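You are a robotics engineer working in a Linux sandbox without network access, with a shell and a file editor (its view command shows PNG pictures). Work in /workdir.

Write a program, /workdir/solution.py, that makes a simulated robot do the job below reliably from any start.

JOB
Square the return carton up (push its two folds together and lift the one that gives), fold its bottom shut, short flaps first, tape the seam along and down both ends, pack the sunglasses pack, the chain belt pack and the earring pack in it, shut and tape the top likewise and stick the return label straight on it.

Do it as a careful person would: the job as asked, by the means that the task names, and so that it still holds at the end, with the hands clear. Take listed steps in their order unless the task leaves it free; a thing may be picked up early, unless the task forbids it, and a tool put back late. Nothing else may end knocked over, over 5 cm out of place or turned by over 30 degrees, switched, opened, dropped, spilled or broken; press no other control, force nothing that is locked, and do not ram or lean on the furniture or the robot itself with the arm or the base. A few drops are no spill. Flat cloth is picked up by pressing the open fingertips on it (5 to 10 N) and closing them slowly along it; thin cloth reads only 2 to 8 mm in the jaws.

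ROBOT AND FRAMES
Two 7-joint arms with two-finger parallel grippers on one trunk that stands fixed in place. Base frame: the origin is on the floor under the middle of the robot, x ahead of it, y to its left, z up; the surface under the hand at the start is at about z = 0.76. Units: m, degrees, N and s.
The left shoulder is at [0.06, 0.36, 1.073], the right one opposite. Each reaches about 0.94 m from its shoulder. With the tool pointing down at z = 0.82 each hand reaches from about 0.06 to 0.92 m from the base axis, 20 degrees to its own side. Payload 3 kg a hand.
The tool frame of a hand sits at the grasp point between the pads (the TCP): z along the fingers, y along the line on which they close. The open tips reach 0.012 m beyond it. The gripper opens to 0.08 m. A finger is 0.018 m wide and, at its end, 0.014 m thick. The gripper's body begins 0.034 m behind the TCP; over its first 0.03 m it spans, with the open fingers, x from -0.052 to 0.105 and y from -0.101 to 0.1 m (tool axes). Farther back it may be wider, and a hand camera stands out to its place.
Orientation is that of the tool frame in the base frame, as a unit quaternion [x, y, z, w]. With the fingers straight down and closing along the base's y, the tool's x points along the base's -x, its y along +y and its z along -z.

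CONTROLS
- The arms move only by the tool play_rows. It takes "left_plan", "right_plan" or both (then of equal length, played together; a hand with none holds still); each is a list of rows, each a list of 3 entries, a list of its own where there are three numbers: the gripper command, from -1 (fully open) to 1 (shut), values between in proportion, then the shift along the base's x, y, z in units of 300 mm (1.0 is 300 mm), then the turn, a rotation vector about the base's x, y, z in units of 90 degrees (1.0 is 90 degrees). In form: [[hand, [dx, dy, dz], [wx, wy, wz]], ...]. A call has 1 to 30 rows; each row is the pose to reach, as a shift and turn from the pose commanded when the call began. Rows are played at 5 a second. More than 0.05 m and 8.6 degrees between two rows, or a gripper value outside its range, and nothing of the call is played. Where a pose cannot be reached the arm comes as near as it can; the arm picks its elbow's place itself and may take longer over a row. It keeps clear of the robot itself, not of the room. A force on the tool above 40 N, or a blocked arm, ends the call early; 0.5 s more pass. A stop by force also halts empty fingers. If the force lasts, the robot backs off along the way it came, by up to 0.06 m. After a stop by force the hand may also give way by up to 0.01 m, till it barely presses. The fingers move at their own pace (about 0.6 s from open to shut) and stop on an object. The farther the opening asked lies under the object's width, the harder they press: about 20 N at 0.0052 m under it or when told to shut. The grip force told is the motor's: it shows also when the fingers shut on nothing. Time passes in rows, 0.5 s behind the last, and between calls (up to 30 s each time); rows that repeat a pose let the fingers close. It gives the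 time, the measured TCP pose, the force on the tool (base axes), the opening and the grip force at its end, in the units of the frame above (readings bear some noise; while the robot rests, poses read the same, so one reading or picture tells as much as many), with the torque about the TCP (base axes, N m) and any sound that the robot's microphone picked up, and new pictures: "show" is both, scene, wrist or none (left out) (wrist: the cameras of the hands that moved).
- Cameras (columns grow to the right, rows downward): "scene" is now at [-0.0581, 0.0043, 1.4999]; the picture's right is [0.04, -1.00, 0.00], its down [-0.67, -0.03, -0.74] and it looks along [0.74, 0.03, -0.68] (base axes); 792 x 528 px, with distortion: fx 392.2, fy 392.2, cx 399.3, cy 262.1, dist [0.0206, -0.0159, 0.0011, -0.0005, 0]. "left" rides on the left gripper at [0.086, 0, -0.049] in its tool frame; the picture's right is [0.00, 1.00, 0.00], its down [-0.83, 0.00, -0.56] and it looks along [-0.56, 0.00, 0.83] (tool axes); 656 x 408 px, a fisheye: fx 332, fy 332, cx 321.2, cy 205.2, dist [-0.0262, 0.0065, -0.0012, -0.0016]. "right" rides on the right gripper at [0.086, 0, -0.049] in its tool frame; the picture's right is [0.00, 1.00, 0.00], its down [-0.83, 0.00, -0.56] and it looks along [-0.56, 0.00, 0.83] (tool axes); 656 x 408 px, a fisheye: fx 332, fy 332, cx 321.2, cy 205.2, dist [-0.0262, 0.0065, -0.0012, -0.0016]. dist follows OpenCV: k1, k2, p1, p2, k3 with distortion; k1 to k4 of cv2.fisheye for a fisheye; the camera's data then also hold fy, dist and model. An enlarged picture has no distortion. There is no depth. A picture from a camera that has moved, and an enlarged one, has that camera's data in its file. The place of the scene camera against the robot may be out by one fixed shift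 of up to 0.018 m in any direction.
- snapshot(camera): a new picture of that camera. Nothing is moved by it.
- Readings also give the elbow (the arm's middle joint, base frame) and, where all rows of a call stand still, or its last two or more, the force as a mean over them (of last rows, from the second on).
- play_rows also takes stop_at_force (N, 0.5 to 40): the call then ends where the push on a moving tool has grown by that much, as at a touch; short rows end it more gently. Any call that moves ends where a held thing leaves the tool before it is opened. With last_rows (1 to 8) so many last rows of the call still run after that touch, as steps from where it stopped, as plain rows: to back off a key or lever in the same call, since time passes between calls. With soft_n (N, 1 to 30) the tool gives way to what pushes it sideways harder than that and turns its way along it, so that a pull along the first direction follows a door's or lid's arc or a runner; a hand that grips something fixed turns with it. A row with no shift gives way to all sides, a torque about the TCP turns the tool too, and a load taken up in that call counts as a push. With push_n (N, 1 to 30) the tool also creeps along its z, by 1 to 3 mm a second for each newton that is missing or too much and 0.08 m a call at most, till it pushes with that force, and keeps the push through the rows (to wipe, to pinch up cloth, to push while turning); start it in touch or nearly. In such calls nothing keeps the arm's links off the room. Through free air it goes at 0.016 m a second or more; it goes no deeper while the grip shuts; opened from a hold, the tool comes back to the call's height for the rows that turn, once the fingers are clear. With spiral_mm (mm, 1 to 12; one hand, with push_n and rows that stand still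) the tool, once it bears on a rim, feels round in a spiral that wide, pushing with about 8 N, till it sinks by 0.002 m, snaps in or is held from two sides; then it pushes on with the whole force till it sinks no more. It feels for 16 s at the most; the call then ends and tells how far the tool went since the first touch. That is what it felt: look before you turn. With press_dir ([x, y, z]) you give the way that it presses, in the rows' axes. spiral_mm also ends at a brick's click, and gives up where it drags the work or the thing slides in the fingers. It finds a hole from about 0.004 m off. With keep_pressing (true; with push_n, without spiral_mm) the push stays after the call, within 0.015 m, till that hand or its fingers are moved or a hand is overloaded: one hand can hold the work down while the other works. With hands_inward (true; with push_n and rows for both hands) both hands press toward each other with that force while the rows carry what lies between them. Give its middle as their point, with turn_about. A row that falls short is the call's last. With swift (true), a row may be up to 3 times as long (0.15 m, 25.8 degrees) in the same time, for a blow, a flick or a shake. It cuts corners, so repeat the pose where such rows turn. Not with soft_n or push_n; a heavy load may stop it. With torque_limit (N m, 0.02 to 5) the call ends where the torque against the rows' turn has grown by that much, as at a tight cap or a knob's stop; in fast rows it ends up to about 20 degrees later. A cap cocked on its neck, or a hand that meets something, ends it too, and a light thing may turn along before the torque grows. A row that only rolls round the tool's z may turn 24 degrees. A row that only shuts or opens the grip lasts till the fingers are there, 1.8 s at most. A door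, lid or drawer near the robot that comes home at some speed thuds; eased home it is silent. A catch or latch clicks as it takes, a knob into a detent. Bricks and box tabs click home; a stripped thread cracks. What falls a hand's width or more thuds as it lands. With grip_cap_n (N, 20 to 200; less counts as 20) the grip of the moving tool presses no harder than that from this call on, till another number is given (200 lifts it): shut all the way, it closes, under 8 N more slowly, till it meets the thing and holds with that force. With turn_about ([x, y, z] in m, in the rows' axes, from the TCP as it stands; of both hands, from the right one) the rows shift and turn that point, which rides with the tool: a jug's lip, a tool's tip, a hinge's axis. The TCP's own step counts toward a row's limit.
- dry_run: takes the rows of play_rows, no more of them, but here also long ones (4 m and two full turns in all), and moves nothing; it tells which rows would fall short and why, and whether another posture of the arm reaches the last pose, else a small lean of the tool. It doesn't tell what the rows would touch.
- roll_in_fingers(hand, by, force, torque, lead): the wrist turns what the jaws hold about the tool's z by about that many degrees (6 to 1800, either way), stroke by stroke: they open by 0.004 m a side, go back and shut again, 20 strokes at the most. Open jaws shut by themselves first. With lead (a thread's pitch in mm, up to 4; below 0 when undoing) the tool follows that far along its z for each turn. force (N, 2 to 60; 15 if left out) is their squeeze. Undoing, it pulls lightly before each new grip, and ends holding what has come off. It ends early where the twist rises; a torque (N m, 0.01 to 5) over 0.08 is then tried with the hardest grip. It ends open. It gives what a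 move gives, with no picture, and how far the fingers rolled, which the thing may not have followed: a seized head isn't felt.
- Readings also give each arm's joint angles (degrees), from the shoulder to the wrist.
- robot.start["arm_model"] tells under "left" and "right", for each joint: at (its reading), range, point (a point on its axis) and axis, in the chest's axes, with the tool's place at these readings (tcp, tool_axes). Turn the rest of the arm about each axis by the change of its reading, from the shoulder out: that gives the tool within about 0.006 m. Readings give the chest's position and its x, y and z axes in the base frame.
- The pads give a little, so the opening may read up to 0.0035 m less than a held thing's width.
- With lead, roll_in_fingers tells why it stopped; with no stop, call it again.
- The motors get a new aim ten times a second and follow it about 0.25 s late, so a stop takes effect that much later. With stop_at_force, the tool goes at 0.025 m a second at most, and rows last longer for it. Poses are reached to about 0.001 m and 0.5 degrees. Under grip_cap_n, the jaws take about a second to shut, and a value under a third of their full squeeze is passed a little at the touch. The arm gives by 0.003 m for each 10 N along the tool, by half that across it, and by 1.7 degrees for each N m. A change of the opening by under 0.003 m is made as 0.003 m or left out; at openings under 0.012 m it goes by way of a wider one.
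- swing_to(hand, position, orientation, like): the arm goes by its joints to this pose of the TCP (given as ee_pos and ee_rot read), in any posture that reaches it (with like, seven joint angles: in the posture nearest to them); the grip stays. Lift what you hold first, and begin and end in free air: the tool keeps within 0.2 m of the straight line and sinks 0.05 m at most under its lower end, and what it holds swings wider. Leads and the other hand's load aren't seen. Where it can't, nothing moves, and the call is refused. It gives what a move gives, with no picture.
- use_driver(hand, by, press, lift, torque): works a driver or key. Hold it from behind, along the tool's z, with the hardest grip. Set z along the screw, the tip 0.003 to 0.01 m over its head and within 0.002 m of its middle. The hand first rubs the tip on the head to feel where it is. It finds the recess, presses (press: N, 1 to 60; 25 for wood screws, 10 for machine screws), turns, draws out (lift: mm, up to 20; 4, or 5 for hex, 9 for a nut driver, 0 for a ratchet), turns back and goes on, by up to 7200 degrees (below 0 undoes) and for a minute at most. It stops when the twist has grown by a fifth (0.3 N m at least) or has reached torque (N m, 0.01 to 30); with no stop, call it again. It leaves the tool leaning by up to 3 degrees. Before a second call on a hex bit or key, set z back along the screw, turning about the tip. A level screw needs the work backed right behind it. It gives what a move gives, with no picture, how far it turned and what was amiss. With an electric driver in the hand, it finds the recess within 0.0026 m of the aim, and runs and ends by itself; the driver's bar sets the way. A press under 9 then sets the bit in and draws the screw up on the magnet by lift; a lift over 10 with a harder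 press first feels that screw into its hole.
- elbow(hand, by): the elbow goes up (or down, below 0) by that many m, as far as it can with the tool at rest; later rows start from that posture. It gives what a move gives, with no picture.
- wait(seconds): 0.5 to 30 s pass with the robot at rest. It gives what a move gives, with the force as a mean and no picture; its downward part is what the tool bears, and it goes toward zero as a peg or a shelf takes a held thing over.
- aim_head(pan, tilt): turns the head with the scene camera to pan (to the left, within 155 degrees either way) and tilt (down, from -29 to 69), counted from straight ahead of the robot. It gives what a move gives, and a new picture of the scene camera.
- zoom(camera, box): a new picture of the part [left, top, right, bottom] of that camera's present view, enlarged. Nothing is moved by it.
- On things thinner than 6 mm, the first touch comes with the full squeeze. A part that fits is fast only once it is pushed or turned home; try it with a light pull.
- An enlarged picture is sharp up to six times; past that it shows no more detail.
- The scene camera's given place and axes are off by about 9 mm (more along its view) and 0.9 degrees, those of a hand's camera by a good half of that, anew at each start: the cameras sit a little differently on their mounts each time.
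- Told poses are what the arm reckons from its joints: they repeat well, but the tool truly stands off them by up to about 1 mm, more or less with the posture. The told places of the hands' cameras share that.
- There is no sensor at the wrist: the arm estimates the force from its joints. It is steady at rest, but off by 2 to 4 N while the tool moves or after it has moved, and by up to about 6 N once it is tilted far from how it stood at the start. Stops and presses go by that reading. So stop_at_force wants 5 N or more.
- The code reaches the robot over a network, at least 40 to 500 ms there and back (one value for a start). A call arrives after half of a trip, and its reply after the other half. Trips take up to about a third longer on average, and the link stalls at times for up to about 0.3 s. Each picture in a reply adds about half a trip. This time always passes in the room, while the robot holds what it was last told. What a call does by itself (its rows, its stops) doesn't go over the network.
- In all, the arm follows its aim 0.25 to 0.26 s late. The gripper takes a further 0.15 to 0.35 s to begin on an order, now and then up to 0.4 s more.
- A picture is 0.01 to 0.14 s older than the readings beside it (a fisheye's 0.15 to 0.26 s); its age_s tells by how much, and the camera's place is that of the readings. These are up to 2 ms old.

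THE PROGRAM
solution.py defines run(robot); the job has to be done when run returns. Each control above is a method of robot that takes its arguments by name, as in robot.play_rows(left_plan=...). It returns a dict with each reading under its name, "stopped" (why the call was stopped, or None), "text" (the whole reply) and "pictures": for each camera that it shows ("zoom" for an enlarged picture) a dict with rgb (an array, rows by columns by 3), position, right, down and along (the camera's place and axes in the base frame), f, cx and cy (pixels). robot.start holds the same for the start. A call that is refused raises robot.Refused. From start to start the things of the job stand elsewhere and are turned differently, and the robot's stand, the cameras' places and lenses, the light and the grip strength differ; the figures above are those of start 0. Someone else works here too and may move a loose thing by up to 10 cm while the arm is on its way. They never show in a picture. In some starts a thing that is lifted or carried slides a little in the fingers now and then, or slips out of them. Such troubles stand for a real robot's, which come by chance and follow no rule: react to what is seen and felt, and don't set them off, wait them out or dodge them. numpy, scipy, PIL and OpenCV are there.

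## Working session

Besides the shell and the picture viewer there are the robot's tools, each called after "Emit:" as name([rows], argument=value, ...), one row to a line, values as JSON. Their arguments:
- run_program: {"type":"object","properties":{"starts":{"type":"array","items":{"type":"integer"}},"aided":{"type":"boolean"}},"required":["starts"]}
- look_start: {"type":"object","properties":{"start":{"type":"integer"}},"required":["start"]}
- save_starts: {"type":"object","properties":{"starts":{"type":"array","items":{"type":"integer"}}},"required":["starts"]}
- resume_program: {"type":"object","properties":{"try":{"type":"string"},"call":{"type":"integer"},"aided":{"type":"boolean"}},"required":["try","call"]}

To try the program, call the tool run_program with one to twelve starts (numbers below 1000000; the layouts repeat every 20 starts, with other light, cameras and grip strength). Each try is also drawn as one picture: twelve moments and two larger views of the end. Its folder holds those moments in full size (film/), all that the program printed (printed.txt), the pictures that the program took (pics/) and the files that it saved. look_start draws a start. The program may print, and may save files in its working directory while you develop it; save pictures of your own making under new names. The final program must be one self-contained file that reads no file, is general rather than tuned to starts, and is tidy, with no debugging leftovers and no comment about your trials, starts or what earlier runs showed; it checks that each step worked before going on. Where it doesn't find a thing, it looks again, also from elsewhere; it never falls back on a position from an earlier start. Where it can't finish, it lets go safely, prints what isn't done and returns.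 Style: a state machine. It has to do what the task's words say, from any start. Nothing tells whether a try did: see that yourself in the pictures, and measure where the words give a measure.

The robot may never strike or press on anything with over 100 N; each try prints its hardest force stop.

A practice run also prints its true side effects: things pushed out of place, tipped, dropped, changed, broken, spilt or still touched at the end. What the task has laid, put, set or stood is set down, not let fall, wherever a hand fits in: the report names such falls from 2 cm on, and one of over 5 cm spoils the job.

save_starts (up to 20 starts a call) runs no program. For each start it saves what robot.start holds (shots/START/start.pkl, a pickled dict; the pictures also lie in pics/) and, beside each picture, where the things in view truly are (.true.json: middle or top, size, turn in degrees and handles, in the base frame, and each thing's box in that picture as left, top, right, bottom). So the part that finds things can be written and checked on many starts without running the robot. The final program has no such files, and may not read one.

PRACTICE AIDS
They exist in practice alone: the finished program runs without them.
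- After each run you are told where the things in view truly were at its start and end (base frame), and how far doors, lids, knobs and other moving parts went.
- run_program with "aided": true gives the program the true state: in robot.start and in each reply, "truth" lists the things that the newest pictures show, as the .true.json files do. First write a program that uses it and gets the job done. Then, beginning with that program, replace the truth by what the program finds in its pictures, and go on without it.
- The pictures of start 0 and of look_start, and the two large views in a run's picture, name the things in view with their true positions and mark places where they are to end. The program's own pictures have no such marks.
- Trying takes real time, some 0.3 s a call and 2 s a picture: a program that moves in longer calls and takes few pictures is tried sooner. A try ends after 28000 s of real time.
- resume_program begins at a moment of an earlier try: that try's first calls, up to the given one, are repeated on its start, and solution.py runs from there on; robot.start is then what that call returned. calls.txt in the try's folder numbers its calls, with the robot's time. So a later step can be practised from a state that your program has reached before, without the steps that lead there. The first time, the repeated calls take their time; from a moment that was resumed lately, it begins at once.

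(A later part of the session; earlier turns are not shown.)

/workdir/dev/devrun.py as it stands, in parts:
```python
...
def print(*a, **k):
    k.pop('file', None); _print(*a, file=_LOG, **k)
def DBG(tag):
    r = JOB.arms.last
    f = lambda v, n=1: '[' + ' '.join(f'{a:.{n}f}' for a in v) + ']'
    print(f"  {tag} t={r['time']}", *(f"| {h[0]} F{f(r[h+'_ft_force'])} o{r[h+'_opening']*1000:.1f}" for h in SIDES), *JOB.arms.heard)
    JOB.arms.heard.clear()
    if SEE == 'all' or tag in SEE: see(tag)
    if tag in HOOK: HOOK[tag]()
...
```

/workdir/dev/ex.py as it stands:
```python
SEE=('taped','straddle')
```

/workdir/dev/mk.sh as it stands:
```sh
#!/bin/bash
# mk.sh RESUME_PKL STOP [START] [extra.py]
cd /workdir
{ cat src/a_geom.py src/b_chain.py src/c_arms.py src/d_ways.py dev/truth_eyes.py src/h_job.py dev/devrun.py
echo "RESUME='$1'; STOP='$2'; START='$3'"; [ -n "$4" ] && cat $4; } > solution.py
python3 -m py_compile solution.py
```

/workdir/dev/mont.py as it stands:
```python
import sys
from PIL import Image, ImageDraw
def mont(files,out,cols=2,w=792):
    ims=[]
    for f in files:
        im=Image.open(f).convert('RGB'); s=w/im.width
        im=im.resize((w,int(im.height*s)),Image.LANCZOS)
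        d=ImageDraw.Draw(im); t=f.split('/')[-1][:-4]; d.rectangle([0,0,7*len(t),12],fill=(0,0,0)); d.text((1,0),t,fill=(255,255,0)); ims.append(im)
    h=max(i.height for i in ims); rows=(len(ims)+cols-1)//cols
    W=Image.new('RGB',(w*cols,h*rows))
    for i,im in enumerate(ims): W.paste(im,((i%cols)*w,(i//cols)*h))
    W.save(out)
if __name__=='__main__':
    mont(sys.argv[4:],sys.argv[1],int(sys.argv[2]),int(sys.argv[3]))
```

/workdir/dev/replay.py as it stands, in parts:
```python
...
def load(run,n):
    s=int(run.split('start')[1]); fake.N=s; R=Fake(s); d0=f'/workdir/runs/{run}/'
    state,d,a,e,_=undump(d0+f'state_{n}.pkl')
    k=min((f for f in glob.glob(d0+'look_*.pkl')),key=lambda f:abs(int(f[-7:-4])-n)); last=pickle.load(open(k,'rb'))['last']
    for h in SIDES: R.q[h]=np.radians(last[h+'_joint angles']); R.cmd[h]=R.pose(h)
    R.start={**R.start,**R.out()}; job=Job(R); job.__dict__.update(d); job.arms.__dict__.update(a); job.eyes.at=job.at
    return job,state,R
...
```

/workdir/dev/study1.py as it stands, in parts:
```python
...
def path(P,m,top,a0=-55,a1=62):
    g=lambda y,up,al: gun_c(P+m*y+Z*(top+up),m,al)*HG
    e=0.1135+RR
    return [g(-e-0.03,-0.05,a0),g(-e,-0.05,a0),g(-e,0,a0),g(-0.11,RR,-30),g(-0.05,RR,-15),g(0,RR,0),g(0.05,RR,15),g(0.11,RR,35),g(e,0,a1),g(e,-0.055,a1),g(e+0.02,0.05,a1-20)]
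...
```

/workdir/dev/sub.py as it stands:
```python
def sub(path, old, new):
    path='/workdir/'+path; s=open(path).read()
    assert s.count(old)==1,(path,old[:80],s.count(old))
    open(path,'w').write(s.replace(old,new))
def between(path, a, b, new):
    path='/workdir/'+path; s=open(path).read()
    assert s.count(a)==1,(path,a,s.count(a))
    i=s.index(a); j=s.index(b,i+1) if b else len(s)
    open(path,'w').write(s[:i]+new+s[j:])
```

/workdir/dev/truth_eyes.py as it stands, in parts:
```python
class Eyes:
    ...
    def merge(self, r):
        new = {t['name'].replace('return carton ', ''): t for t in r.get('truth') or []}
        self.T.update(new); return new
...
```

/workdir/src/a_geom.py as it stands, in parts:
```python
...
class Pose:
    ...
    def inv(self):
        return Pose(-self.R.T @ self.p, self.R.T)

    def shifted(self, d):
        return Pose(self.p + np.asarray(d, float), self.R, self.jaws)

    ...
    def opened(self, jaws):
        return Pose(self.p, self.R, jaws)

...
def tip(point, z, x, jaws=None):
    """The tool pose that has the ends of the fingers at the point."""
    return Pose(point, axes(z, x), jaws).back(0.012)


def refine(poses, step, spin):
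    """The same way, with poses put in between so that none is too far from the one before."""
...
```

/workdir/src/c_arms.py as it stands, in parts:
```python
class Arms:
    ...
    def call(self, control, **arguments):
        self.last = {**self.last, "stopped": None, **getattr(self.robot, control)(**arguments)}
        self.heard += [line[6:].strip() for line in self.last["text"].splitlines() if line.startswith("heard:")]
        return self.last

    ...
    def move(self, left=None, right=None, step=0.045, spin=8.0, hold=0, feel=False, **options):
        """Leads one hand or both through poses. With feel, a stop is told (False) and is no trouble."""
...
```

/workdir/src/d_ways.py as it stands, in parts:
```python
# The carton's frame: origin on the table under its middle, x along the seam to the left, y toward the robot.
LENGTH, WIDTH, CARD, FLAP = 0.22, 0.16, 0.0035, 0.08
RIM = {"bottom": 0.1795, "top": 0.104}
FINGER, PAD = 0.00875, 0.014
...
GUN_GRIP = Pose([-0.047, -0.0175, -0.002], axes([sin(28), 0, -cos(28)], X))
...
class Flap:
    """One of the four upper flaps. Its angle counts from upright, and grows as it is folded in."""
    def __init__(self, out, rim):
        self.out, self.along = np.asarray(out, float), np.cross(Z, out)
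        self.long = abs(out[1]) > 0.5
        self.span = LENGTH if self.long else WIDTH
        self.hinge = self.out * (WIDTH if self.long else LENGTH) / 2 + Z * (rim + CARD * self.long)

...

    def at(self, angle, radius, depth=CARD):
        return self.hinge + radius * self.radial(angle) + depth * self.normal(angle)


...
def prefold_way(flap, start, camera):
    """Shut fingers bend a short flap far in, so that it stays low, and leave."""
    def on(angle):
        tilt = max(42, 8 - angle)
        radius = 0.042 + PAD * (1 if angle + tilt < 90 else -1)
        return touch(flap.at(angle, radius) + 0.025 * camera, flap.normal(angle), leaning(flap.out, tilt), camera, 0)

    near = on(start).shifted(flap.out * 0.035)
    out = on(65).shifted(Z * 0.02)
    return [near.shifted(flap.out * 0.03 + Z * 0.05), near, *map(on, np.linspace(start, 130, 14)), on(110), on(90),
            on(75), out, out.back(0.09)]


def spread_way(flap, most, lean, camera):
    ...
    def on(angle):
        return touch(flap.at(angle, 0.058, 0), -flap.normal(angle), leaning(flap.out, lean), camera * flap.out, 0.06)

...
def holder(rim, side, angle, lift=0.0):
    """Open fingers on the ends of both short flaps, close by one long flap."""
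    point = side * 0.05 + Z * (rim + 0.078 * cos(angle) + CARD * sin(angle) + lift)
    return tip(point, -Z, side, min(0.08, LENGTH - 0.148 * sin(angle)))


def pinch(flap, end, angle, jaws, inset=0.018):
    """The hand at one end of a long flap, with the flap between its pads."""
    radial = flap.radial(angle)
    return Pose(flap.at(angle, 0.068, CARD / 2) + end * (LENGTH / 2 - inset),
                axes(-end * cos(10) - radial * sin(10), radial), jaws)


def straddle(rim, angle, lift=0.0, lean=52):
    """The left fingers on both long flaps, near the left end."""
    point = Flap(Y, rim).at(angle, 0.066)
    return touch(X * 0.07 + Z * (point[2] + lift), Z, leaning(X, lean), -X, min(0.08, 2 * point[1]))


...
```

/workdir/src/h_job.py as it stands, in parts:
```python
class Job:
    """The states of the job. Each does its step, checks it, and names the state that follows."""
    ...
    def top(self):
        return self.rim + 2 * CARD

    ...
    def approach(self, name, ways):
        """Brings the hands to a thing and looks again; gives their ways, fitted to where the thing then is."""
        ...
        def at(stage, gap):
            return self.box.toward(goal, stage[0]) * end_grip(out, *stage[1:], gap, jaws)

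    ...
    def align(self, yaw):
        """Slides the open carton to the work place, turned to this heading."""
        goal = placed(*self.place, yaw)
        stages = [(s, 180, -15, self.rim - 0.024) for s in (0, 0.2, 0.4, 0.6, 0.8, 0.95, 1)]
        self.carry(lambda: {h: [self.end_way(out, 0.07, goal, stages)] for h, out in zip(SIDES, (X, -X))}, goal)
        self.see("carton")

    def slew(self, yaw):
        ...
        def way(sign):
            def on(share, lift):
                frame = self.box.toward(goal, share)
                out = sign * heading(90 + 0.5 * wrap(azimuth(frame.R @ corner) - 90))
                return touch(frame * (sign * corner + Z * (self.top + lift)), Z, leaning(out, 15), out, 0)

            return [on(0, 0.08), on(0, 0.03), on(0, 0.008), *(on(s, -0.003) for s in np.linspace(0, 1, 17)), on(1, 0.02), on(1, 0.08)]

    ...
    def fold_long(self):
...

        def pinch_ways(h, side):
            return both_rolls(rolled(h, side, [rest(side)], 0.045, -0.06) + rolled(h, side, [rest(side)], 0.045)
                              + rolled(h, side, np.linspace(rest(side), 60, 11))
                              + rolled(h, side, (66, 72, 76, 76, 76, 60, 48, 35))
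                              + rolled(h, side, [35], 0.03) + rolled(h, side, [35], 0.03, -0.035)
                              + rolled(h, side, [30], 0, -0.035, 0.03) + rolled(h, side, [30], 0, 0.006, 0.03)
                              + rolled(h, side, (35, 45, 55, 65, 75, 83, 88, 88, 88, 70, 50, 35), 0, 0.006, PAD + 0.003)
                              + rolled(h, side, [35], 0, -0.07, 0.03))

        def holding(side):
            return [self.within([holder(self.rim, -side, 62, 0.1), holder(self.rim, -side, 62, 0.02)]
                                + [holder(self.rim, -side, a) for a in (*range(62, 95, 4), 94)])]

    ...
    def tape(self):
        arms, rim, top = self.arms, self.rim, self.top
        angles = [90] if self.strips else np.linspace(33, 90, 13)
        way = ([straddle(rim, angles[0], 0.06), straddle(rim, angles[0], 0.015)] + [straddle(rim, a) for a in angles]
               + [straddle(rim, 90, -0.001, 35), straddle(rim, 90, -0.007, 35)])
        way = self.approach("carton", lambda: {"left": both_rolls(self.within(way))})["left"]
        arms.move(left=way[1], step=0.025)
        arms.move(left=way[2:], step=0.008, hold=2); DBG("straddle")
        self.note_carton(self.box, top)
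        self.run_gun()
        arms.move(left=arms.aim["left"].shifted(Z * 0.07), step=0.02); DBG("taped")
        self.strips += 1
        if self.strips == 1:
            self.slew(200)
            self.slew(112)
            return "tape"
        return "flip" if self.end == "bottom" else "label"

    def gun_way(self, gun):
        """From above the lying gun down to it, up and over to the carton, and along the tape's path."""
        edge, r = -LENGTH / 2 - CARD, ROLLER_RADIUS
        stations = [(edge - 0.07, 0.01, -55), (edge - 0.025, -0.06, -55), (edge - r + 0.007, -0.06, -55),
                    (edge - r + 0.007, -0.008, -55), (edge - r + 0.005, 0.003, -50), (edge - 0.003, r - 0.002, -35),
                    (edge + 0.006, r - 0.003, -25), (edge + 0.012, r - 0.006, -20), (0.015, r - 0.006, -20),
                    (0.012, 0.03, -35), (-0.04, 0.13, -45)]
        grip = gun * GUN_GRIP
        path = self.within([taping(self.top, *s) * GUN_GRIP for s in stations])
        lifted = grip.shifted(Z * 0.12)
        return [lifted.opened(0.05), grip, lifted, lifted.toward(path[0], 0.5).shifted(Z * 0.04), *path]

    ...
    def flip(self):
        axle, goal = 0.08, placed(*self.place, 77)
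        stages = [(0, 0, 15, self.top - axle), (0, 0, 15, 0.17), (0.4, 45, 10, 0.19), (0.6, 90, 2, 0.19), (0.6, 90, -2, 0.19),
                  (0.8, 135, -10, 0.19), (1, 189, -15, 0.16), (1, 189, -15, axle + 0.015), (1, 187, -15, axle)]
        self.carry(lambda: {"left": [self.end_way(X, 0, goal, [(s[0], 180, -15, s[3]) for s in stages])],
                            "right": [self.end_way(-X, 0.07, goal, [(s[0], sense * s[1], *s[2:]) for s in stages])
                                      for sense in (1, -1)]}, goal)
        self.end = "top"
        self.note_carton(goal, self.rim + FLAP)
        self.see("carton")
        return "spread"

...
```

```bash
cd /workdir && cat > dev/log.sh <<'EOF'
#!/bin/bash
grep -v "^  File\|^    [a-z].*(.*)$\|\^\^\|Traceback\|off \[-\?0\. -\?0\.\] 0.0\|^         " /workdir/runs/$1/log.txt | cut -c1-${2:-150}
EOF
chmod +x dev/log.sh; dev/log.sh 045_start0
```

```text
== tape call 93 t=150.8 rt=303
  straddle t=164.8 | l F[0.6 1.3 11.0] o28.1 | r F[1.6 1.2 -0.8] o69.5
      front [  0.  82. 131.] yaw 0 tilt 90 Bb=90 Fb=90 LW=90 Lb=90 Rb=90
    see gun [ 0.763 -0.501] 15 tilt 0 off [-6. -2.] 0.7 
  gun t=175.8 | l F[1.1 0.9 10.7] o28.1 | r F[-3.8 0.3 5.9] o22.1
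  brought t=184.6 | l F[0.5 1.4 10.7] o28.1 | r F[-0.5 1.9 -4.1] o22.1
  wall t=189.3 | l F[-1.4 3.8 11.0] o28.1 | r F[4.3 -4.8 -2.3] o22.3
  leg t=192.2 | l F[-0.6 3.6 10.7] o28.1 | r F[2.5 -3.9 -6.3] o22.7 rip, rip
  corner t=197.0 | l F[-0.1 3.1 10.5] o28.1 | r F[0.2 0.1 2.2] o22.1 rip
  top t=202.0 | l F[-0.2 3.6 10.2] o28.3 | r F[-0.2 0.7 0.2] o22.3 rip, rip, rip, rip
  cut t=205.1 | l F[-1.4 4.1 11.1] o28.3 | r F[0.8 1.1 -3.9] o22.1 snap
  laid t=217.4 | l F[-0.5 3.4 10.4] o28.3 | r F[-1.4 2.0 -3.7] o22.1
  taped t=222.7 | l F[0.3 1.1 0.3] o28.8 | r F[1.1 2.3 1.0] o50.0
      front [  1.  81. 131.] yaw 0 tilt 90 Bb=90 Fb=90 LW=90 Lb=90 Rb=90
    see carton [ 0.641 -0.118] 112 tilt 90 off [0. 1.] 0.0 z 0.891 Bb=90 Fb=90 LW=90 Lb=90 Rb=90
  clamp t=239.9 | l F[0.2 0.3 2.3] o0.0 | r F[1.1 1.7 -0.3] o0.0
  carried t=243.8 | l F[0.7 0.8 0.4] o0.0 | r F[0.4 0.4 1.2] o0.0
    see carton [ 0.597 -0.146] -39 tilt 90 off [-43. -27.] -59.0 z 0.891 Bb=90 Fb=90 LW=90 Lb=90 Rb=90
<run_path>.Trouble: a pose is out of reach
  failed t=246.7 | l F[0.5 0.8 -0.3] o0.0 | r F[-0.5 1.4 -0.7] o0.0
```

```bash
cd /workdir && ls runs/039_start4 | head -30; grep -h "front \[" runs/039_start4/printed.txt runs/039_start4/log.txt 2>/dev/null | tail -5; python3 - <<'EOF'
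import pickle,glob
for f in sorted(glob.glob('/workdir/runs/045_start0/look_*.pkl'))[-3:-2]:
    d=pickle.load(open(f,'rb'))
    for k,t in d['truth'].items(): print(k,{a:b for a,b in t.items() if a not in('name','box')})
import sys; sys.path.insert(0,'/workdir/dev')
EOF
python3 - <<'EOF'
import pickle
class U(pickle.Unpickler):
    def persistent_load(self,pid): return pid
s=U(open('/workdir/runs/039_start4/state_297.pkl','rb')).load()
for k,t in s[3]['T'].items(): print(k,t.get('centre'),t.get('pivot'),t.get('now'),t.get('size'))
EOF
```

```text
calls.txt
film
film.png
pics
printed.txt
see_171_flipped.png
see_182_spread.png
see_194_spread.png
see_206_pack.png
see_213_in.png
see_215_released.png
see_226_pack.png
see_233_in.png
see_235_released.png
see_247_pack.png
see_255_in.png
see_257_released.png
see_286_both.png
solution.py
state_160.pkl
state_174.pkl
state_196.pkl
state_217.pkl
state_237.pkl
state_259.pkl
state_267.pkl
state_297.pkl
      front [-0. 82. 52.] yaw 0 tilt 90 Bb=90 Bt=-37 Fb=90 Ft=-34 LW=90 Lb=90 Lt=-48 Rb=90 Rt=-48
      front [-0. 82. 52.] yaw 0 tilt 90 Bb=90 Bt=-37 Fb=90 Ft=-34 Rb=90 Rt=-48
      front [-0. 82. 52.] yaw 0 tilt 90 Bb=90 Bt=-37 Fb=90 Ft=-34 LW=90 Lb=90 Lt=-48 Rb=90 Rt=-48
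      front [-0. 82. 52.] yaw 0 tilt 90 Bb=90 Bt=-37 Fb=90 Ft=-34 LW=90 Lb=90 Lt=-48 Rb=90 Rt=-48
      front [ 1. 82. 55.] yaw 0 tilt 90 Bb=90 Bt=34 Fb=90 Ft=35 LW=90 Lb=90 Lt=86 Rb=90 Rt=86
return carton {'centre': [0.565, -0.149, 0.891], 'size': [0.22, 0.101, 0.004], 'yaw': -68.0, 'tilt': 90, 'foot_top_z': [0.841, 0.942]}
sunglasses pack {'centre': [0.819, 0.085, 0.78], 'size': [0.055, 0.15, 0.04], 'yaw': -98.0, 'tilt': 0, 'foot_top_z': [0.76, 0.8]}
inside {'top': [0.641, -0.118, 0.936], 'size': [0.208, 0.148], 'yaw': -68.0}
chain belt pack {'centre': [0.629, 0.132, 0.778], 'size': [0.056, 0.095, 0.036], 'yaw': 46.0, 'tilt': 0, 'foot_top_z': [0.76, 0.796]}
earring pack {'centre': [0.68, 0.278, 0.774], 'size': [0.052, 0.075, 0.028], 'yaw': 38.0, 'tilt': 0, 'foot_top_z': [0.76, 0.788]}
return label {'centre': [0.787, 0.259, 0.835], 'size': [0.076, 0.114, 0.0], 'yaw': -93.0, 'tilt': 0, 'foot_top_z': [0.834, 0.836]}
left bottom flap {'centre': [0.614, -0.052, 0.938], 'handles': [[0.65, -0.072, 0.938]], 'moves': 'turns', 'axis': [0.93, 0.37, 0.0], 'pivot': [0.599, -0.014, 0.938], 'now': 89.8, 'shut_open': [90.0, 0.0]}
blue tape gun {'centre': [0.764, -0.421, 0.995], 'size': [0.307, 0.125, 0.058], 'yaw': 114.0, 'tilt': 89, 'foot_top_z': [0.856, 1.135], 'handles': [[0.791, -0.482, 1.063]]}
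left wall {'centre': [0.599, -0.014, 0.891], 'moves': 'turns', 'axis': [0.0, 0.0, 1.0], 'pivot': [0.674, 0.014, 0.891], 'now': 89.9, 'shut_open': [90.0, 0.0]}
back bottom flap {'centre': [0.679, -0.102, 0.942], 'handles': [[0.663, -0.148, 0.942]], 'moves': 'turns', 'axis': [0.38, -0.93, 0.0], 'pivot': [0.717, -0.087, 0.942], 'now': 90.1, 'shut_open': [90.0, 0.0]}
front bottom flap {'centre': [0.603, -0.133, 0.942], 'handles': [[0.62, -0.088, 0.942]], 'moves': 'turns', 'axis': [-0.38, 0.93, 0.0], 'pivot': [0.565, -0.149, 0.942], 'now': 90.1, 'shut_open': [90.0, 0.0]}
back wall {'centre': [0.717, -0.087, 0.891], 'moves': 'turns', 'axis': [0.0, 0.0, 1.0], 'pivot': [0.757, -0.19, 0.891], 'now': 90.1, 'shut_open': [90.0, 0.0]}
right bottom flap {'centre': [0.668, -0.184, 0.938], 'handles': [[0.632, -0.164, 0.938]], 'moves': 'turns', 'axis': [-0.93, -0.37, 0.0], 'pivot': [0.683, -0.222, 0.938], 'now': 89.8, 'shut_open': [90.0, 0.0]}
left top flap {'centre': [0.599, -0.014, 0.804], 'handles': [[0.599, -0.014, 0.772]], 'moves': 'turns', 'axis': [-0.93, -0.37, 0.0], 'pivot': [0.599, -0.014, 0.845], 'now': 0.0, 'shut_open': [90.0, 0.0]}
back top flap {'centre': [0.716, -0.087, 0.8], 'handles': [[0.716, -0.088, 0.768]], 'moves': 'turns', 'axis': [-0.38, 0.93, 0.0], 'pivot': [0.717, -0.087, 0.841], 'now': 1.3, 'shut_open': [90.0, 0.0]}
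front top flap {'centre': [0.566, -0.148, 0.8], 'handles': [[0.566, -0.148, 0.768]], 'moves': 'turns', 'axis': [0.38, -0.93, 0.0], 'pivot': [0.565, -0.149, 0.841], 'now': 0.9, 'shut_open': [90.0, 0.0]}
return carton [0.476, -0.177, 0.812] None None [0.22, 0.101, 0.004]
sunglasses pack [0.54, -0.268, 0.787] None None [0.055, 0.15, 0.04]
inside None None None [0.208, 0.148]
chain belt pack [0.574, -0.125, 0.785] None None [0.056, 0.095, 0.036]
earring pack [0.558, -0.198, 0.778] None None [0.052, 0.075, 0.028]
return label [0.673, 0.253, 0.835] None None [0.076, 0.114, 0.0]
back wall [0.635, -0.216, 0.812] [0.659, -0.108, 0.812] 90.3 None
back top flap [0.616, -0.211, 0.899] [0.635, -0.216, 0.863] 28.6 None
back bottom flap [0.596, -0.206, 0.762] [0.635, -0.216, 0.762] 90.0 None
right bottom flap [0.572, -0.127, 0.765] [0.582, -0.088, 0.766] 89.7 None
front top flap [0.496, -0.182, 0.898] [0.476, -0.177, 0.863] 30.0 None
left wall [0.529, -0.305, 0.812] [0.607, -0.322, 0.812] 89.7 None
blue tape gun [0.658, -0.563, 0.789] None None [0.307, 0.125, 0.058]
front bottom flap [0.515, -0.187, 0.762] [0.476, -0.177, 0.762] 90.0 None
left top flap [0.539, -0.266, 0.863] [0.529, -0.305, 0.859] 85.1 None
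left bottom flap [0.539, -0.266, 0.765] [0.529, -0.305, 0.766] 89.7 None
right wall [0.582, -0.088, 0.812] [0.504, -0.071, 0.812] 89.7 None
right top flap [0.572, -0.127, 0.863] [0.582, -0.088, 0.859] 84.9 None
```

```bash
cd /workdir; python3 - <<'EOF'
import sys; sys.path.insert(0,'/workdir/dev')
from sub import *
sub('src/d_ways.py','RIM = {"bottom": 0.1795, "top": 0.104}','RIM = {"bottom": 0.182, "top": 0.103}')
sub('src/d_ways.py','0.22, 0.16, 0.0035, 0.08','0.22, 0.16, 0.0035, 0.0815')
sub('src/d_ways.py','self.out * (WIDTH if self.long else LENGTH) / 2 + Z * (rim + CARD * self.long)','self.out * ((WIDTH if self.long else LENGTH) + CARD) / 2 + Z * (rim - CARD * (not self.long))')
sub('src/d_ways.py','def at(self, angle, radius, depth=CARD):','def at(self, angle, radius, depth=CARD / 2):')
sub('src/d_ways.py','flap.at(angle, 0.058, 0)','flap.at(angle, 0.06, -CARD / 2)')
sub('src/d_ways.py','radius = 0.042 + PAD','radius = 0.044 + PAD')
sub('src/d_ways.py','np.linspace(start, 130, 14)','np.linspace(start, 127, 14)')
between('src/d_ways.py','''    point = side * 0.05 + Z * (rim''','''\n\ndef pinch''','''    point = Flap(X, rim).at(angle, FLAP - 0.002)
    return tip(side * 0.05 + Z * (point[2] + lift), -Z, side, min(0.08, 2 * point[0] + 0.007))
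''')
sub('src/d_ways.py','flap.at(angle, 0.068, CARD / 2)','flap.at(angle, 0.069, 0)')
sub('src/d_ways.py','Flap(Y, rim).at(angle, 0.066)','Flap(Y, rim).at(angle, 0.068)')
sub('src/h_job.py','return self.rim + 2 * CARD','return self.rim + CARD / 2')
sub('src/h_job.py','(*range(62, 95, 4), 94)','(*range(60, 93, 4), 92)')
sub('src/h_job.py','holder(self.rim, -side, 62, 0.1), holder(self.rim, -side, 62, 0.02)','holder(self.rim, -side, 60, 0.1), holder(self.rim, -side, 60, 0.02)')
sub('src/h_job.py','(35, 45, 55, 65, 75, 83, 88, 88, 88, 70, 50, 35), 0, 0.006, PAD + 0.003)','(35, 45, 55, 65, 75, 82, 86, 86, 86, 70, 50, 35), 0, 0.006, PAD + 0.002)')
sub('src/h_job.py','angles = [90] if self.strips else np.linspace(33, 90, 13)','angles = [88] if self.strips else np.linspace(33, 88, 13)')
sub('src/h_job.py','[straddle(rim, 90, -0.001, 35), straddle(rim, 90, -0.007, 35)]','[straddle(rim, 90, 0.0015, 35), straddle(rim, 90, -0.0045, 35)]')
sub('src/h_job.py','''[(edge - 0.07, 0.01, -55), (edge - 0.025, -0.06, -55), (edge - r + 0.007, -0.06, -55),
                    (edge - r + 0.007, -0.008, -55), (edge - r + 0.005, 0.003, -50), (edge - 0.003, r - 0.002, -35),
                    (edge + 0.006, r - 0.003, -25), (edge + 0.012, r - 0.006, -20), (0.015, r - 0.006, -20),''','''[(edge - 0.07, 0.01, -55), (edge - 0.025, -0.057, -55), (edge - r + 0.007, -0.057, -55),
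                    (edge - r + 0.007, -0.005, -55), (edge - r + 0.005, 0.006, -50), (edge - 0.003, r + 0.0005, -35),
                    (edge + 0.006, r - 0.0005, -25), (edge + 0.012, r - 0.004, -20), (0.015, r - 0.004, -20),''')
sub('src/h_job.py','(1, 187, -15, axle)]','(1, 187, -15, axle + 0.002)]')
sub('src/h_job.py','self.rim - 0.024','self.rim - 0.023')
sub('src/h_job.py','*(on(s, -0.003) for s in','*(on(s, -0.0035) for s in')
EOF
dev/mk.sh /workdir/runs/044_start0/state_93.pkl label "" dev/ex.py
```

```text
(no output)
```

Emit:
resume_program(try="runs/044_start0", call=93, aided=true)

```text
start 0: the program ran to its end; ended at 183 s after 19 calls; force stops 0; side effects: return carton back bottom is still touched; return carton front bottom is still touched; picture: runs/046_start0/film.png
truly, at the start (base frame, m): return carton middle [0.703, -0.091, 0.762], turned -103.0 degrees; sunglasses pack middle [0.819, 0.085, 0.78], turned -98.0 degrees; return carton inside top [0.66, -0.081, 0.843], turned -103.0 degrees; chain belt pack middle [0.629, 0.132, 0.778], turned 46.0 degrees; earring pack middle [0.68, 0.278, 0.774], turned 38.0 degrees; return label middle [0.787, 0.259, 0.835], turned -93.0 degrees; return carton back bottom flap middle [0.577, -0.226, 0.771], turned to 0.0 degrees (shut 90.0, open 0.0); return carton right bottom flap middle [0.574, -0.256, 0.765], turned to -0.0 degrees (shut 90.0, open 0.0); return carton back wall middle [0.666, -0.247, 0.771], turned to 178.0 degrees (shut 90.0, open 0.0); return carton front bottom flap middle [0.614, -0.07, 0.762], turned to 0.0 degrees (shut 90.0, open 0.0); return carton left bottom flap middle [0.625, -0.042, 0.768], turned to 0.0 degrees (shut 90.0, open 0.0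); return carton left wall middle [0.71, -0.062, 0.768], turned to 2.0 degrees (shut 90.0, open 0.0); return carton back top flap middle [0.755, -0.268, 0.771], turned to 0.0 degrees (shut 90.0, open 0.0); return carton front top flap middle [0.792, -0.112, 0.762], turned to 0.0 degrees (shut 90.0, open 0.0); return carton left top flap middle [0.795, -0.082, 0.768], turned to 0.0 degrees (shut 90.0, open 0.0)
truly, at the end (base frame, m): return carton middle [0.565, -0.149, 0.891], turned -68.0 degrees; sunglasses pack middle [0.819, 0.085, 0.78], turned -98.0 degrees; return carton inside top [0.64, -0.118, 0.936], turned -68.0 degrees; chain belt pack middle [0.629, 0.132, 0.778], turned 46.0 degrees; earring pack middle [0.68, 0.278, 0.774], turned 38.0 degrees; return label middle [0.787, 0.259, 0.835], turned -93.0 degrees; return carton left bottom flap middle [0.613, -0.052, 0.939], turned to 89.6 degrees (shut 90.0, open 0.0); return carton left wall middle [0.598, -0.015, 0.891], turned to 89.9 degrees (shut 90.0, open 0.0); return carton back bottom flap middle [0.678, -0.102, 0.944], turned to 88.0 degrees (shut 90.0, open 0.0); return carton front bottom flap middle [0.602, -0.134, 0.943], turned to 88.2 degrees (shut 90.0, open 0.0); return carton back wall middle [0.716, -0.087, 0.891], turned to 90.1 degrees (shut 90.0, open 0.0); return carton right bottom flap middle [0.667, -0.184, 0.939], turned to 89.6 degrees (shut 90.0, open 0.0); return carton left top flap middle [0.598, -0.015, 0.804], turned to 0.0 degrees (shut 90.0, open 0.0); return carton front top flap middle [0.565, -0.149, 0.8], turned to 0.9 degrees (shut 90.0, open 0.0); return carton right wall middle [0.683, -0.221, 0.891], turned to 89.9 degrees (shut 90.0, open 0.0); return carton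 right top flap middle [0.683, -0.222, 0.804], turned to -0.0 degrees (shut 90.0, open 0.0)
truly, parts that move: return carton back bottom flap turns from 90 (shut) to 0 (open) degrees: 0 at the start, 0 to 90.1 on the way, 88 at the end; return carton right bottom flap turns from 90 (shut) to 0 (open) degrees: -0 at the start, -0 to 89.8 on the way, 89.6 at the end; return carton back wall turns from 90 (shut) to 0 (open) degrees: 178 at the start, 90.1 to 178 on the way, 90.1 at the end; return carton front bottom flap turns from 90 (shut) to 0 (open) degrees: 0 at the start, 0 to 90.1 on the way, 88.2 at the end; return carton left bottom flap turns from 90 (shut) to 0 (open) degrees: 0 at the start, 0 to 89.8 on the way, 89.6 at the end; return carton left wall turns from 90 (shut) to 0 (open) degrees: 2 at the start, 2 to 89.9 on the way, 89.9 at the end; return carton back top flap turns from 90 (shut) to 0 (open) degrees: 0 at the start, 0 to 1.4 on the way, 1.4 at the end; return carton front top flap turns from 90 (shut) to 0 (open) degrees: 0 at the start, 0 to 1.1 on the way, 0.9 at the end
FAILED in tape bottom Trouble('stopped in row 7 (right hand): the held thing left the tool; the commanded pose is now the measured one')
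```

```bash
cd /workdir; dev/log.sh 046_start0 130
```

```text
== tape call 93 t=150.8 rt=1
  straddle t=164.8 | l F[0.7 1.1 10.8] o28.1 | r F[1.8 1.2 -1.7] o69.5
      front [  1.  83. 131.] yaw 0 tilt 90 Bb=90 Fb=90 LW=90 Lb=90 Rb=90
    see gun [ 0.763 -0.501] 15 tilt 0 off [-6. -2.] 0.7 
  gun t=175.9 | l F[1.0 0.6 10.8] o28.1 | r F[-2.6 0.0 4.6] o22.1
<run_path>.Trouble: stopped in row 7 (right hand): the held thing left the tool; the commanded pose is now the measured one
  failed t=182.9 | l F[0.5 -0.4 5.8] o28.3 | r F[-0.5 -0.3 -1.1] o0.0 thud
```

```bash
cd /workdir && tail -4 runs/046_start0/calls.txt; tail -4 runs/046_start0/joints.txt; python3 dev/mont.py /tmp/m.png 2 660 $(ls runs/046_start0/film/* | tail -4)
```

```text
109 173.9 s play_rows
110 175.9 s play_rows
111 180.2 s play_rows
112 182.9 s play_rows
109 play_rows 173.9 [76.9, 32.3, -45.9, 109.0, 77.1, 37.5, 93.3] [24.0, 54.2, -42.8, 102.6, 91.7, 38.1, 88.3]
110 play_rows 175.9 [76.9, 32.3, -45.9, 109.0, 77.1, 37.5, 93.2] [23.9, 54.3, -42.8, 102.5, 91.6, 38.1, 88.5]
111 play_rows 180.2 [76.9, 32.3, -45.9, 109.0, 77.0, 37.5, 93.3] [35.0, 31.0, -51.6, 112.6, 110.6, 34.9, 17.1]
112 play_rows 182.9 [76.9, 32.0, -46.0, 109.0, 76.8, 37.5, 93.4] [33.3, 29.4, -52.5, 113.2, 118.9, 49.2, -21.1]
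```

View /tmp/m.png

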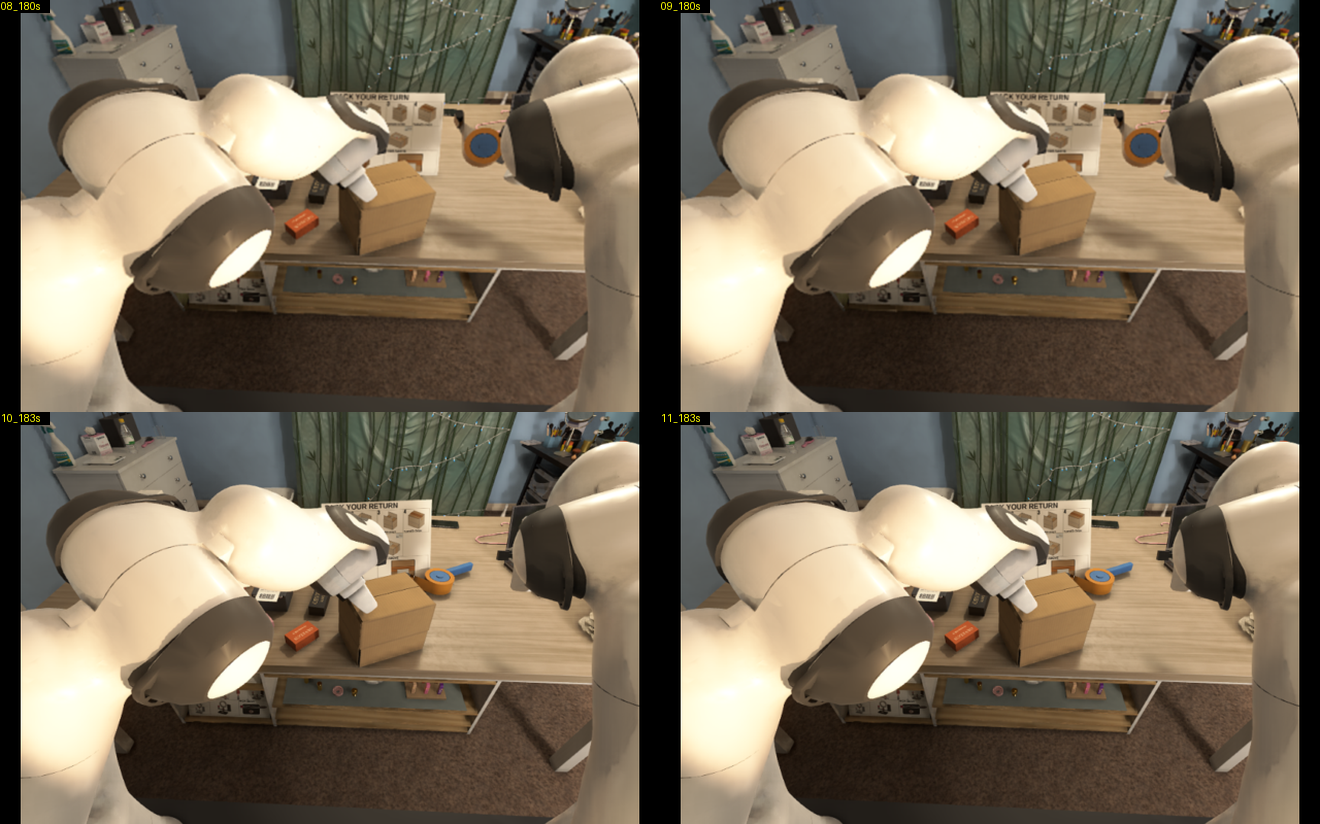

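```bash
cd /workdir && cat > dev/ex.py <<'EOF'
RECORD = False
def exp(self):
    arms = self.arms
    grip = self.approach("gun", lambda: {"right": [self.gun_way(self.at["gun"])]})["right"][1]
    arms.move(right=[grip.shifted(Z * 0.03)], step=0.03)
    arms.move(right=grip, step=0.012, hold=1)
    arms.grip(right=0, hold=3); DBG("gun")
    way = refine(self.gun_way(self.at["gun"])[2:5], 0.08, 18)
    for k in range(4):
        for pose in way + way[-2:0:-1]:
            try: arms.move(right=pose.opened(0), step=0.02, spin=5)
            finally:
                r = arms.last; G = arms.pose('right') * GUN_GRIP.inv()
                out = f"{k} t={r['time']} g={(G.R.T @ -Z).round(1)} o={r['right_opening']*1000:.1f} f={r['right_gripper_force']} T={np.round(G.R.T @ r['right_ft_torque'], 2)}"
                if k in (0, 3) or r['stopped']:
                    T = self.eyes.merge(arms.call('snapshot', camera='right')).get('blue tape gun')
                    if T: out += f" off {np.round(G.inv() * T['centre'] * 1000)}"
                print(out)
Job.exp = exp
EOF
dev/mk.sh /workdir/runs/044_start0/state_93.pkl label exp dev/ex.py
```

```text
(no output)
```

Emit:
resume_program(try="runs/044_start0", call=93, aided=true)

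```text
start 0: the program ran to its end; ended at 267 s after 102 calls; force stops 0; side effects: none; picture: runs/047_start0/film.png
truly, at the start (base frame, m): return carton middle [0.703, -0.091, 0.762], turned -103.0 degrees; sunglasses pack middle [0.819, 0.085, 0.78], turned -98.0 degrees; return carton inside top [0.66, -0.081, 0.843], turned -103.0 degrees; chain belt pack middle [0.629, 0.132, 0.778], turned 46.0 degrees; earring pack middle [0.68, 0.278, 0.774], turned 38.0 degrees; return label middle [0.787, 0.259, 0.835], turned -93.0 degrees; return carton back bottom flap middle [0.577, -0.226, 0.771], turned to 0.0 degrees (shut 90.0, open 0.0); return carton right bottom flap middle [0.574, -0.256, 0.765], turned to -0.0 degrees (shut 90.0, open 0.0); return carton back wall middle [0.666, -0.247, 0.771], turned to 178.0 degrees (shut 90.0, open 0.0); return carton front bottom flap middle [0.614, -0.07, 0.762], turned to 0.0 degrees (shut 90.0, open 0.0); return carton left bottom flap middle [0.625, -0.042, 0.768], turned to 0.0 degrees (shut 90.0, open 0.0); return carton left wall middle [0.71, -0.062, 0.768], turned to 2.0 degrees (shut 90.0, open 0.0); return carton back top flap middle [0.755, -0.268, 0.771], turned to 0.0 degrees (shut 90.0, open 0.0); return carton front top flap middle [0.792, -0.112, 0.762], turned to 0.0 degrees (shut 90.0, open 0.0); return carton left top flap middle [0.795, -0.082, 0.768], turned to 0.0 degrees (shut 90.0, open 0.0)
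truly, at the end (base frame, m): return carton middle [0.565, -0.149, 0.891], turned -68.0 degrees; sunglasses pack middle [0.819, 0.085, 0.78], turned -98.0 degrees; return carton inside top [0.641, -0.118, 0.936], turned -68.0 degrees; chain belt pack middle [0.629, 0.132, 0.778], turned 46.0 degrees; earring pack middle [0.68, 0.278, 0.774], turned 38.0 degrees; return label middle [0.787, 0.259, 0.835], turned -93.0 degrees; return carton left bottom flap middle [0.614, -0.052, 0.941], turned to 86.0 degrees (shut 90.0, open 0.0); return carton left wall middle [0.599, -0.014, 0.891], turned to 89.9 degrees (shut 90.0, open 0.0); return carton front bottom flap middle [0.589, -0.139, 0.974], turned to 38.3 degrees (shut 90.0, open 0.0); return carton back bottom flap middle [0.694, -0.097, 0.974], turned to 38.3 degrees (shut 90.0, open 0.0); blue tape gun middle [0.831, -0.482, 0.809], turned 103.0 degrees; return carton back wall middle [0.717, -0.087, 0.891], turned to 90.1 degrees (shut 90.0, open 0.0); return carton left top flap middle [0.599, -0.014, 0.804], turned to 0.0 degrees (shut 90.0, open 0.0); return carton right bottom flap middle [0.668, -0.184, 0.941], turned to 86.0 degrees (shut 90.0, open 0.0); return carton right wall middle [0.683, -0.221, 0.891], turned to 89.9 degrees (shut 90.0, open 0.0); return carton front top flap middle [0.566, -0.149, 0.8], turned to 1.0 degrees (shut 90.0, open 0.0)
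truly, parts that move: return carton back bottom flap turns from 90 (shut) to 0 (open) degrees: 0 at the start, 0 to 38.3 on the way, 38.3 at the end; return carton right bottom flap turns from 90 (shut) to 0 (open) degrees: -0 at the start, -0 to 86 on the way, 86 at the end; return carton back wall turns from 90 (shut) to 0 (open) degrees: 178 at the start, 90.1 to 178 on the way, 90.1 at the end; return carton front bottom flap turns from 90 (shut) to 0 (open) degrees: 0 at the start, 0 to 38.3 on the way, 38.3 at the end; return carton left bottom flap turns from 90 (shut) to 0 (open) degrees: 0 at the start, 0 to 86 on the way, 86 at the end; return carton left wall turns from 90 (shut) to 0 (open) degrees: 2 at the start, 2 to 89.9 on the way, 89.9 at the end; return carton back top flap turns from 90 (shut) to 0 (open) degrees: 0 at the start, 0 to 0.7 on the way, 0.7 at the end; return carton front top flap turns from 90 (shut) to 0 (open) degrees: 0 at the start, 0 to 1 on the way, 1 at the end
FAILED in exp bottom Trouble('stopped in row 1 (right hand): the held thing left the tool; the commanded pose is now the measured one')
```

```bash
cd /workdir; dev/log.sh 047_start0 130
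```

```text
== exp call 93 t=150.8 rt=0
    see gun [ 0.763 -0.501] 15 tilt 0 off [-6. -2.] 0.7 
  gun t=160.9 | l F[-0.6 1.4 2.0] o69.7 | r F[0.2 -1.0 4.7] o22.1
0 t=163.0 g=[ 0.  0. -1.] o=22.1 f=20.1 T=[-0.04  0.21 -0.22] off [ 0.  0. -1.]
0 t=164.7 g=[-0.1  0.2 -1. ] o=22.1 f=19.7 T=[-0.28  0.35 -0.15] off [ 0.  0. -1.]
0 t=166.4 g=[-0.1  0.3 -0.9] o=22.1 f=19.8 T=[-0.25  0.26 -0.15] off [-0.  0. -1.]
0 t=168.3 g=[-0.1  0.5 -0.8] o=22.1 f=20.1 T=[-0.14  0.4   0.03] off [ 1.  0. -0.]
0 t=170.0 g=[-0.1  0.7 -0.7] o=22.1 f=19.9 T=[ 0.01  0.34 -0.11] off [ 0. -0. -1.]
0 t=171.7 g=[-0.1  0.8 -0.6] o=22.1 f=19.8 T=[-0.35  0.31 -0.07] off [ 0. -1. -1.]
0 t=173.4 g=[ 0.   0.9 -0.5] o=22.1 f=20.2 T=[-0.11  0.25  0.25] off [ 1.  0. -1.]
0 t=175.2 g=[ 0.1  0.9 -0.3] o=22.1 f=20.2 T=[0.06 0.17 0.11] off [ 0. -0. -2.]
0 t=177.0 g=[ 0.3  0.9 -0.2] o=22.1 f=19.9 T=[-0.29 -0.04  0.05] off [ 1. -1. -2.]
0 t=178.7 g=[ 0.4  0.9 -0.1] o=22.1 f=20.2 T=[-0.24  0.08  0.06] off [-0. -1. -1.]
0 t=180.4 g=[0.6 0.8 0. ] o=22.1 f=19.6 T=[-0.24  0.09 -0.11] off [ 0. -1. -1.]
0 t=182.2 g=[ 0.4  0.9 -0.1] o=22.1 f=20.4 T=[-0.06 -0.02 -0.06] off [ 0. -0. -2.]
0 t=184.1 g=[ 0.3  0.9 -0.2] o=22.1 f=20.5 T=[ 0.04  0.05 -0.  ] off [ 0.  0. -2.]
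0 t=185.8 g=[ 0.2  0.9 -0.3] o=22.1 f=20.0 T=[0.   0.06 0.06] off [ 1. -1. -1.]
0 t=187.6 g=[ 0.   0.9 -0.5] o=22.1 f=19.3 T=[-0.01  0.07  0.18] off [ 0.  0. -1.]
0 t=189.3 g=[-0.1  0.8 -0.6] o=22.1 f=19.8 T=[0.24 0.19 0.13] off [-1.  0. -2.]
0 t=191.1 g=[-0.1  0.7 -0.7] o=22.1 f=20.1 T=[0.08 0.12 0.29] off [ 1. -0. -1.]
0 t=192.8 g=[-0.1  0.5 -0.8] o=22.1 f=20.0 T=[-0.06  0.29  0.16] off [ 1.  0. -1.]
0 t=194.8 g=[-0.1  0.3 -0.9] o=22.1 f=20.5 T=[0.03 0.38 0.29] off [ 0.  1. -1.]
0 t=196.5 g=[-0.1  0.2 -1. ] o=22.1 f=20.1 T=[0.03 0.38 0.06] off [-0.  1. -1.]
1 t=198.3 g=[ 0.  0. -1.] o=22.1 f=20.0 T=[-0.13  0.4   0.02]
1 t=199.7 g=[-0.1  0.2 -1. ] o=22.1 f=19.9 T=[-0.46  0.46 -0.14]
1 t=202.0 g=[-0.1  0.3 -0.9] o=22.1 f=19.7 T=[-0.13  0.27  0.03]
1 t=204.1 g=[-0.1  0.5 -0.8] o=22.1 f=20.3 T=[-0.08  0.44  0.09]
1 t=205.5 g=[-0.1  0.7 -0.7] o=22.1 f=20.0 T=[-0.06  0.12  0.22]
1 t=206.9 g=[-0.1  0.8 -0.6] o=22.1 f=20.1 T=[-0.16  0.11  0.21]
1 t=208.2 g=[ 0.   0.9 -0.5] o=22.1 f=20.6 T=[-0.21  0.32  0.18]
1 t=209.6 g=[ 0.2  0.9 -0.3] o=22.1 f=20.3 T=[-0.2   0.06  0.03]
1 t=210.9 g=[ 0.3  0.9 -0.2] o=22.1 f=19.8 T=[-0.13  0.27 -0.12]
1 t=212.3 g=[ 0.4  0.9 -0.1] o=22.1 f=19.7 T=[-0.2  -0.02  0.02]
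1 t=213.7 g=[0.6 0.8 0. ] o=22.1 f=19.9 T=[-0.23  0.04 -0.08]
1 t=215.2 g=[ 0.4  0.9 -0.1] o=22.1 f=19.6 T=[-0.01 -0.01 -0.05]
1 t=216.6 g=[ 0.3  0.9 -0.2] o=22.1 f=20.1 T=[-0.03 -0.23 -0.07]
1 t=217.9 g=[ 0.2  0.9 -0.3] o=22.1 f=20.5 T=[0.04 0.19 0.09]
1 t=219.3 g=[ 0.   0.9 -0.5] o=22.1 f=19.7 T=[-0.09  0.06  0.21]
1 t=220.8 g=[-0.1  0.8 -0.6] o=22.1 f=19.4 T=[0.26 0.06 0.25]
1 t=222.2 g=[-0.1  0.7 -0.7] o=22.1 f=19.8 T=[-0.12  0.27  0.2 ]
1 t=223.5 g=[-0.1  0.5 -0.8] o=22.1 f=20.3 T=[0.02 0.35 0.17]
1 t=224.9 g=[-0.1  0.3 -0.9] o=22.1 f=19.5 T=[0.11 0.45 0.13]
1 t=226.2 g=[-0.1  0.2 -1. ] o=22.1 f=20.5 T=[-0.13  0.24 -0.12]
2 t=227.6 g=[ 0.  0. -1.] o=22.1 f=19.9 T=[-0.05  0.58  0.04]
2 t=229.0 g=[-0.1  0.2 -1. ] o=22.1 f=19.5 T=[ 0.02  0.58 -0.04]
2 t=230.3 g=[-0.1  0.3 -0.9] o=22.1 f=20.0 T=[-0.19  0.15 -0.08]
2 t=231.7 g=[-0.1  0.5 -0.8] o=22.1 f=20.2 T=[-0.16  0.26  0.02]
2 t=233.2 g=[-0.1  0.7 -0.7] o=22.1 f=20.4 T=[-0.12  0.16  0.27]
2 t=234.6 g=[-0.1  0.8 -0.6] o=22.1 f=20.3 T=[-0.24  0.11 -0.14]
2 t=235.9 g=[ 0.   0.9 -0.5] o=22.1 f=20.0 T=[-0.13  0.08  0.18]
2 t=237.3 g=[ 0.2  0.9 -0.3] o=22.1 f=20.0 T=[-0.13  0.12  0.08]
2 t=238.7 g=[ 0.3  0.9 -0.2] o=22.1 f=20.1 T=[ 0.04 -0.07  0.03]
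2 t=240.1 g=[ 0.4  0.9 -0.1] o=22.1 f=20.0 T=[-0.13 -0.11  0.1 ]
2 t=241.4 g=[0.6 0.8 0. ] o=22.1 f=19.9 T=[-0.41 -0.   -0.17]
2 t=242.8 g=[ 0.4  0.9 -0.1] o=22.1 f=19.7 T=[ 0.09 -0.18  0.06]
2 t=244.2 g=[ 0.3  0.9 -0.2] o=22.1 f=20.1 T=[-0.12 -0.12  0.03]
2 t=245.5 g=[ 0.2  0.9 -0.3] o=22.1 f=20.3 T=[0.09 0.19 0.05]
2 t=246.9 g=[ 0.   0.9 -0.5] o=22.1 f=19.3 T=[0.08 0.2  0.17]
2 t=248.3 g=[-0.   0.8 -0.6] o=22.1 f=20.1 T=[0.19 0.18 0.22]
2 t=249.7 g=[-0.1  0.7 -0.7] o=22.1 f=20.0 T=[0.25 0.16 0.26]
2 t=251.1 g=[-0.1  0.5 -0.8] o=22.1 f=19.8 T=[-0.16  0.28  0.05]
2 t=252.4 g=[-0.1  0.3 -0.9] o=22.1 f=19.6 T=[0.01 0.34 0.2 ]
2 t=253.8 g=[-0.1  0.2 -1. ] o=22.1 f=20.2 T=[-0.21  0.44 -0.09]
3 t=255.2 g=[ 0.  0. -1.] o=22.1 f=20.3 T=[ 0.07  0.23 -0.08] off [ 0.  0. -1.]
3 t=256.9 g=[-0.1  0.2 -1. ] o=22.1 f=20.0 T=[-0.23  0.04 -0.02] off [-1.  0. -1.]
3 t=258.6 g=[-0.1  0.3 -0.9] o=22.1 f=19.8 T=[-0.16  0.27 -0.1 ] off [ 0.  0. -1.]
3 t=260.4 g=[-0.1  0.5 -0.8] o=22.1 f=19.8 T=[-0.16  0.35 -0.01] off [ 1.  0. -2.]
3 t=262.2 g=[-0.1  0.7 -0.7] o=22.1 f=19.8 T=[-0.06  0.27  0.09] off [-0.  0. -1.]
3 t=264.0 g=[-0.1  0.8 -0.6] o=22.1 f=19.5 T=[-0.11  0.29 -0.02] off [ 1. -1. -1.]
3 t=265.7 g=[ 0.   0.9 -0.5] o=22.1 f=20.2 T=[ 0.15 -0.    0.29] off [ 46.  80. -99.]
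3 t=266.9 g=[ 0.   0.9 -0.5] o=0.0 f=14.7 T=[ 0.03  0.15 -0.13] off [ -27.  132. -164.]
<run_path>.Trouble: stopped in row 1 (right hand): the held thing left the tool; the commanded pose is now the measured one
  failed t=266.9 | l F[-0.3 2.5 2.2] o69.7 | r F[0.6 3.3 1.1] o0.0
```

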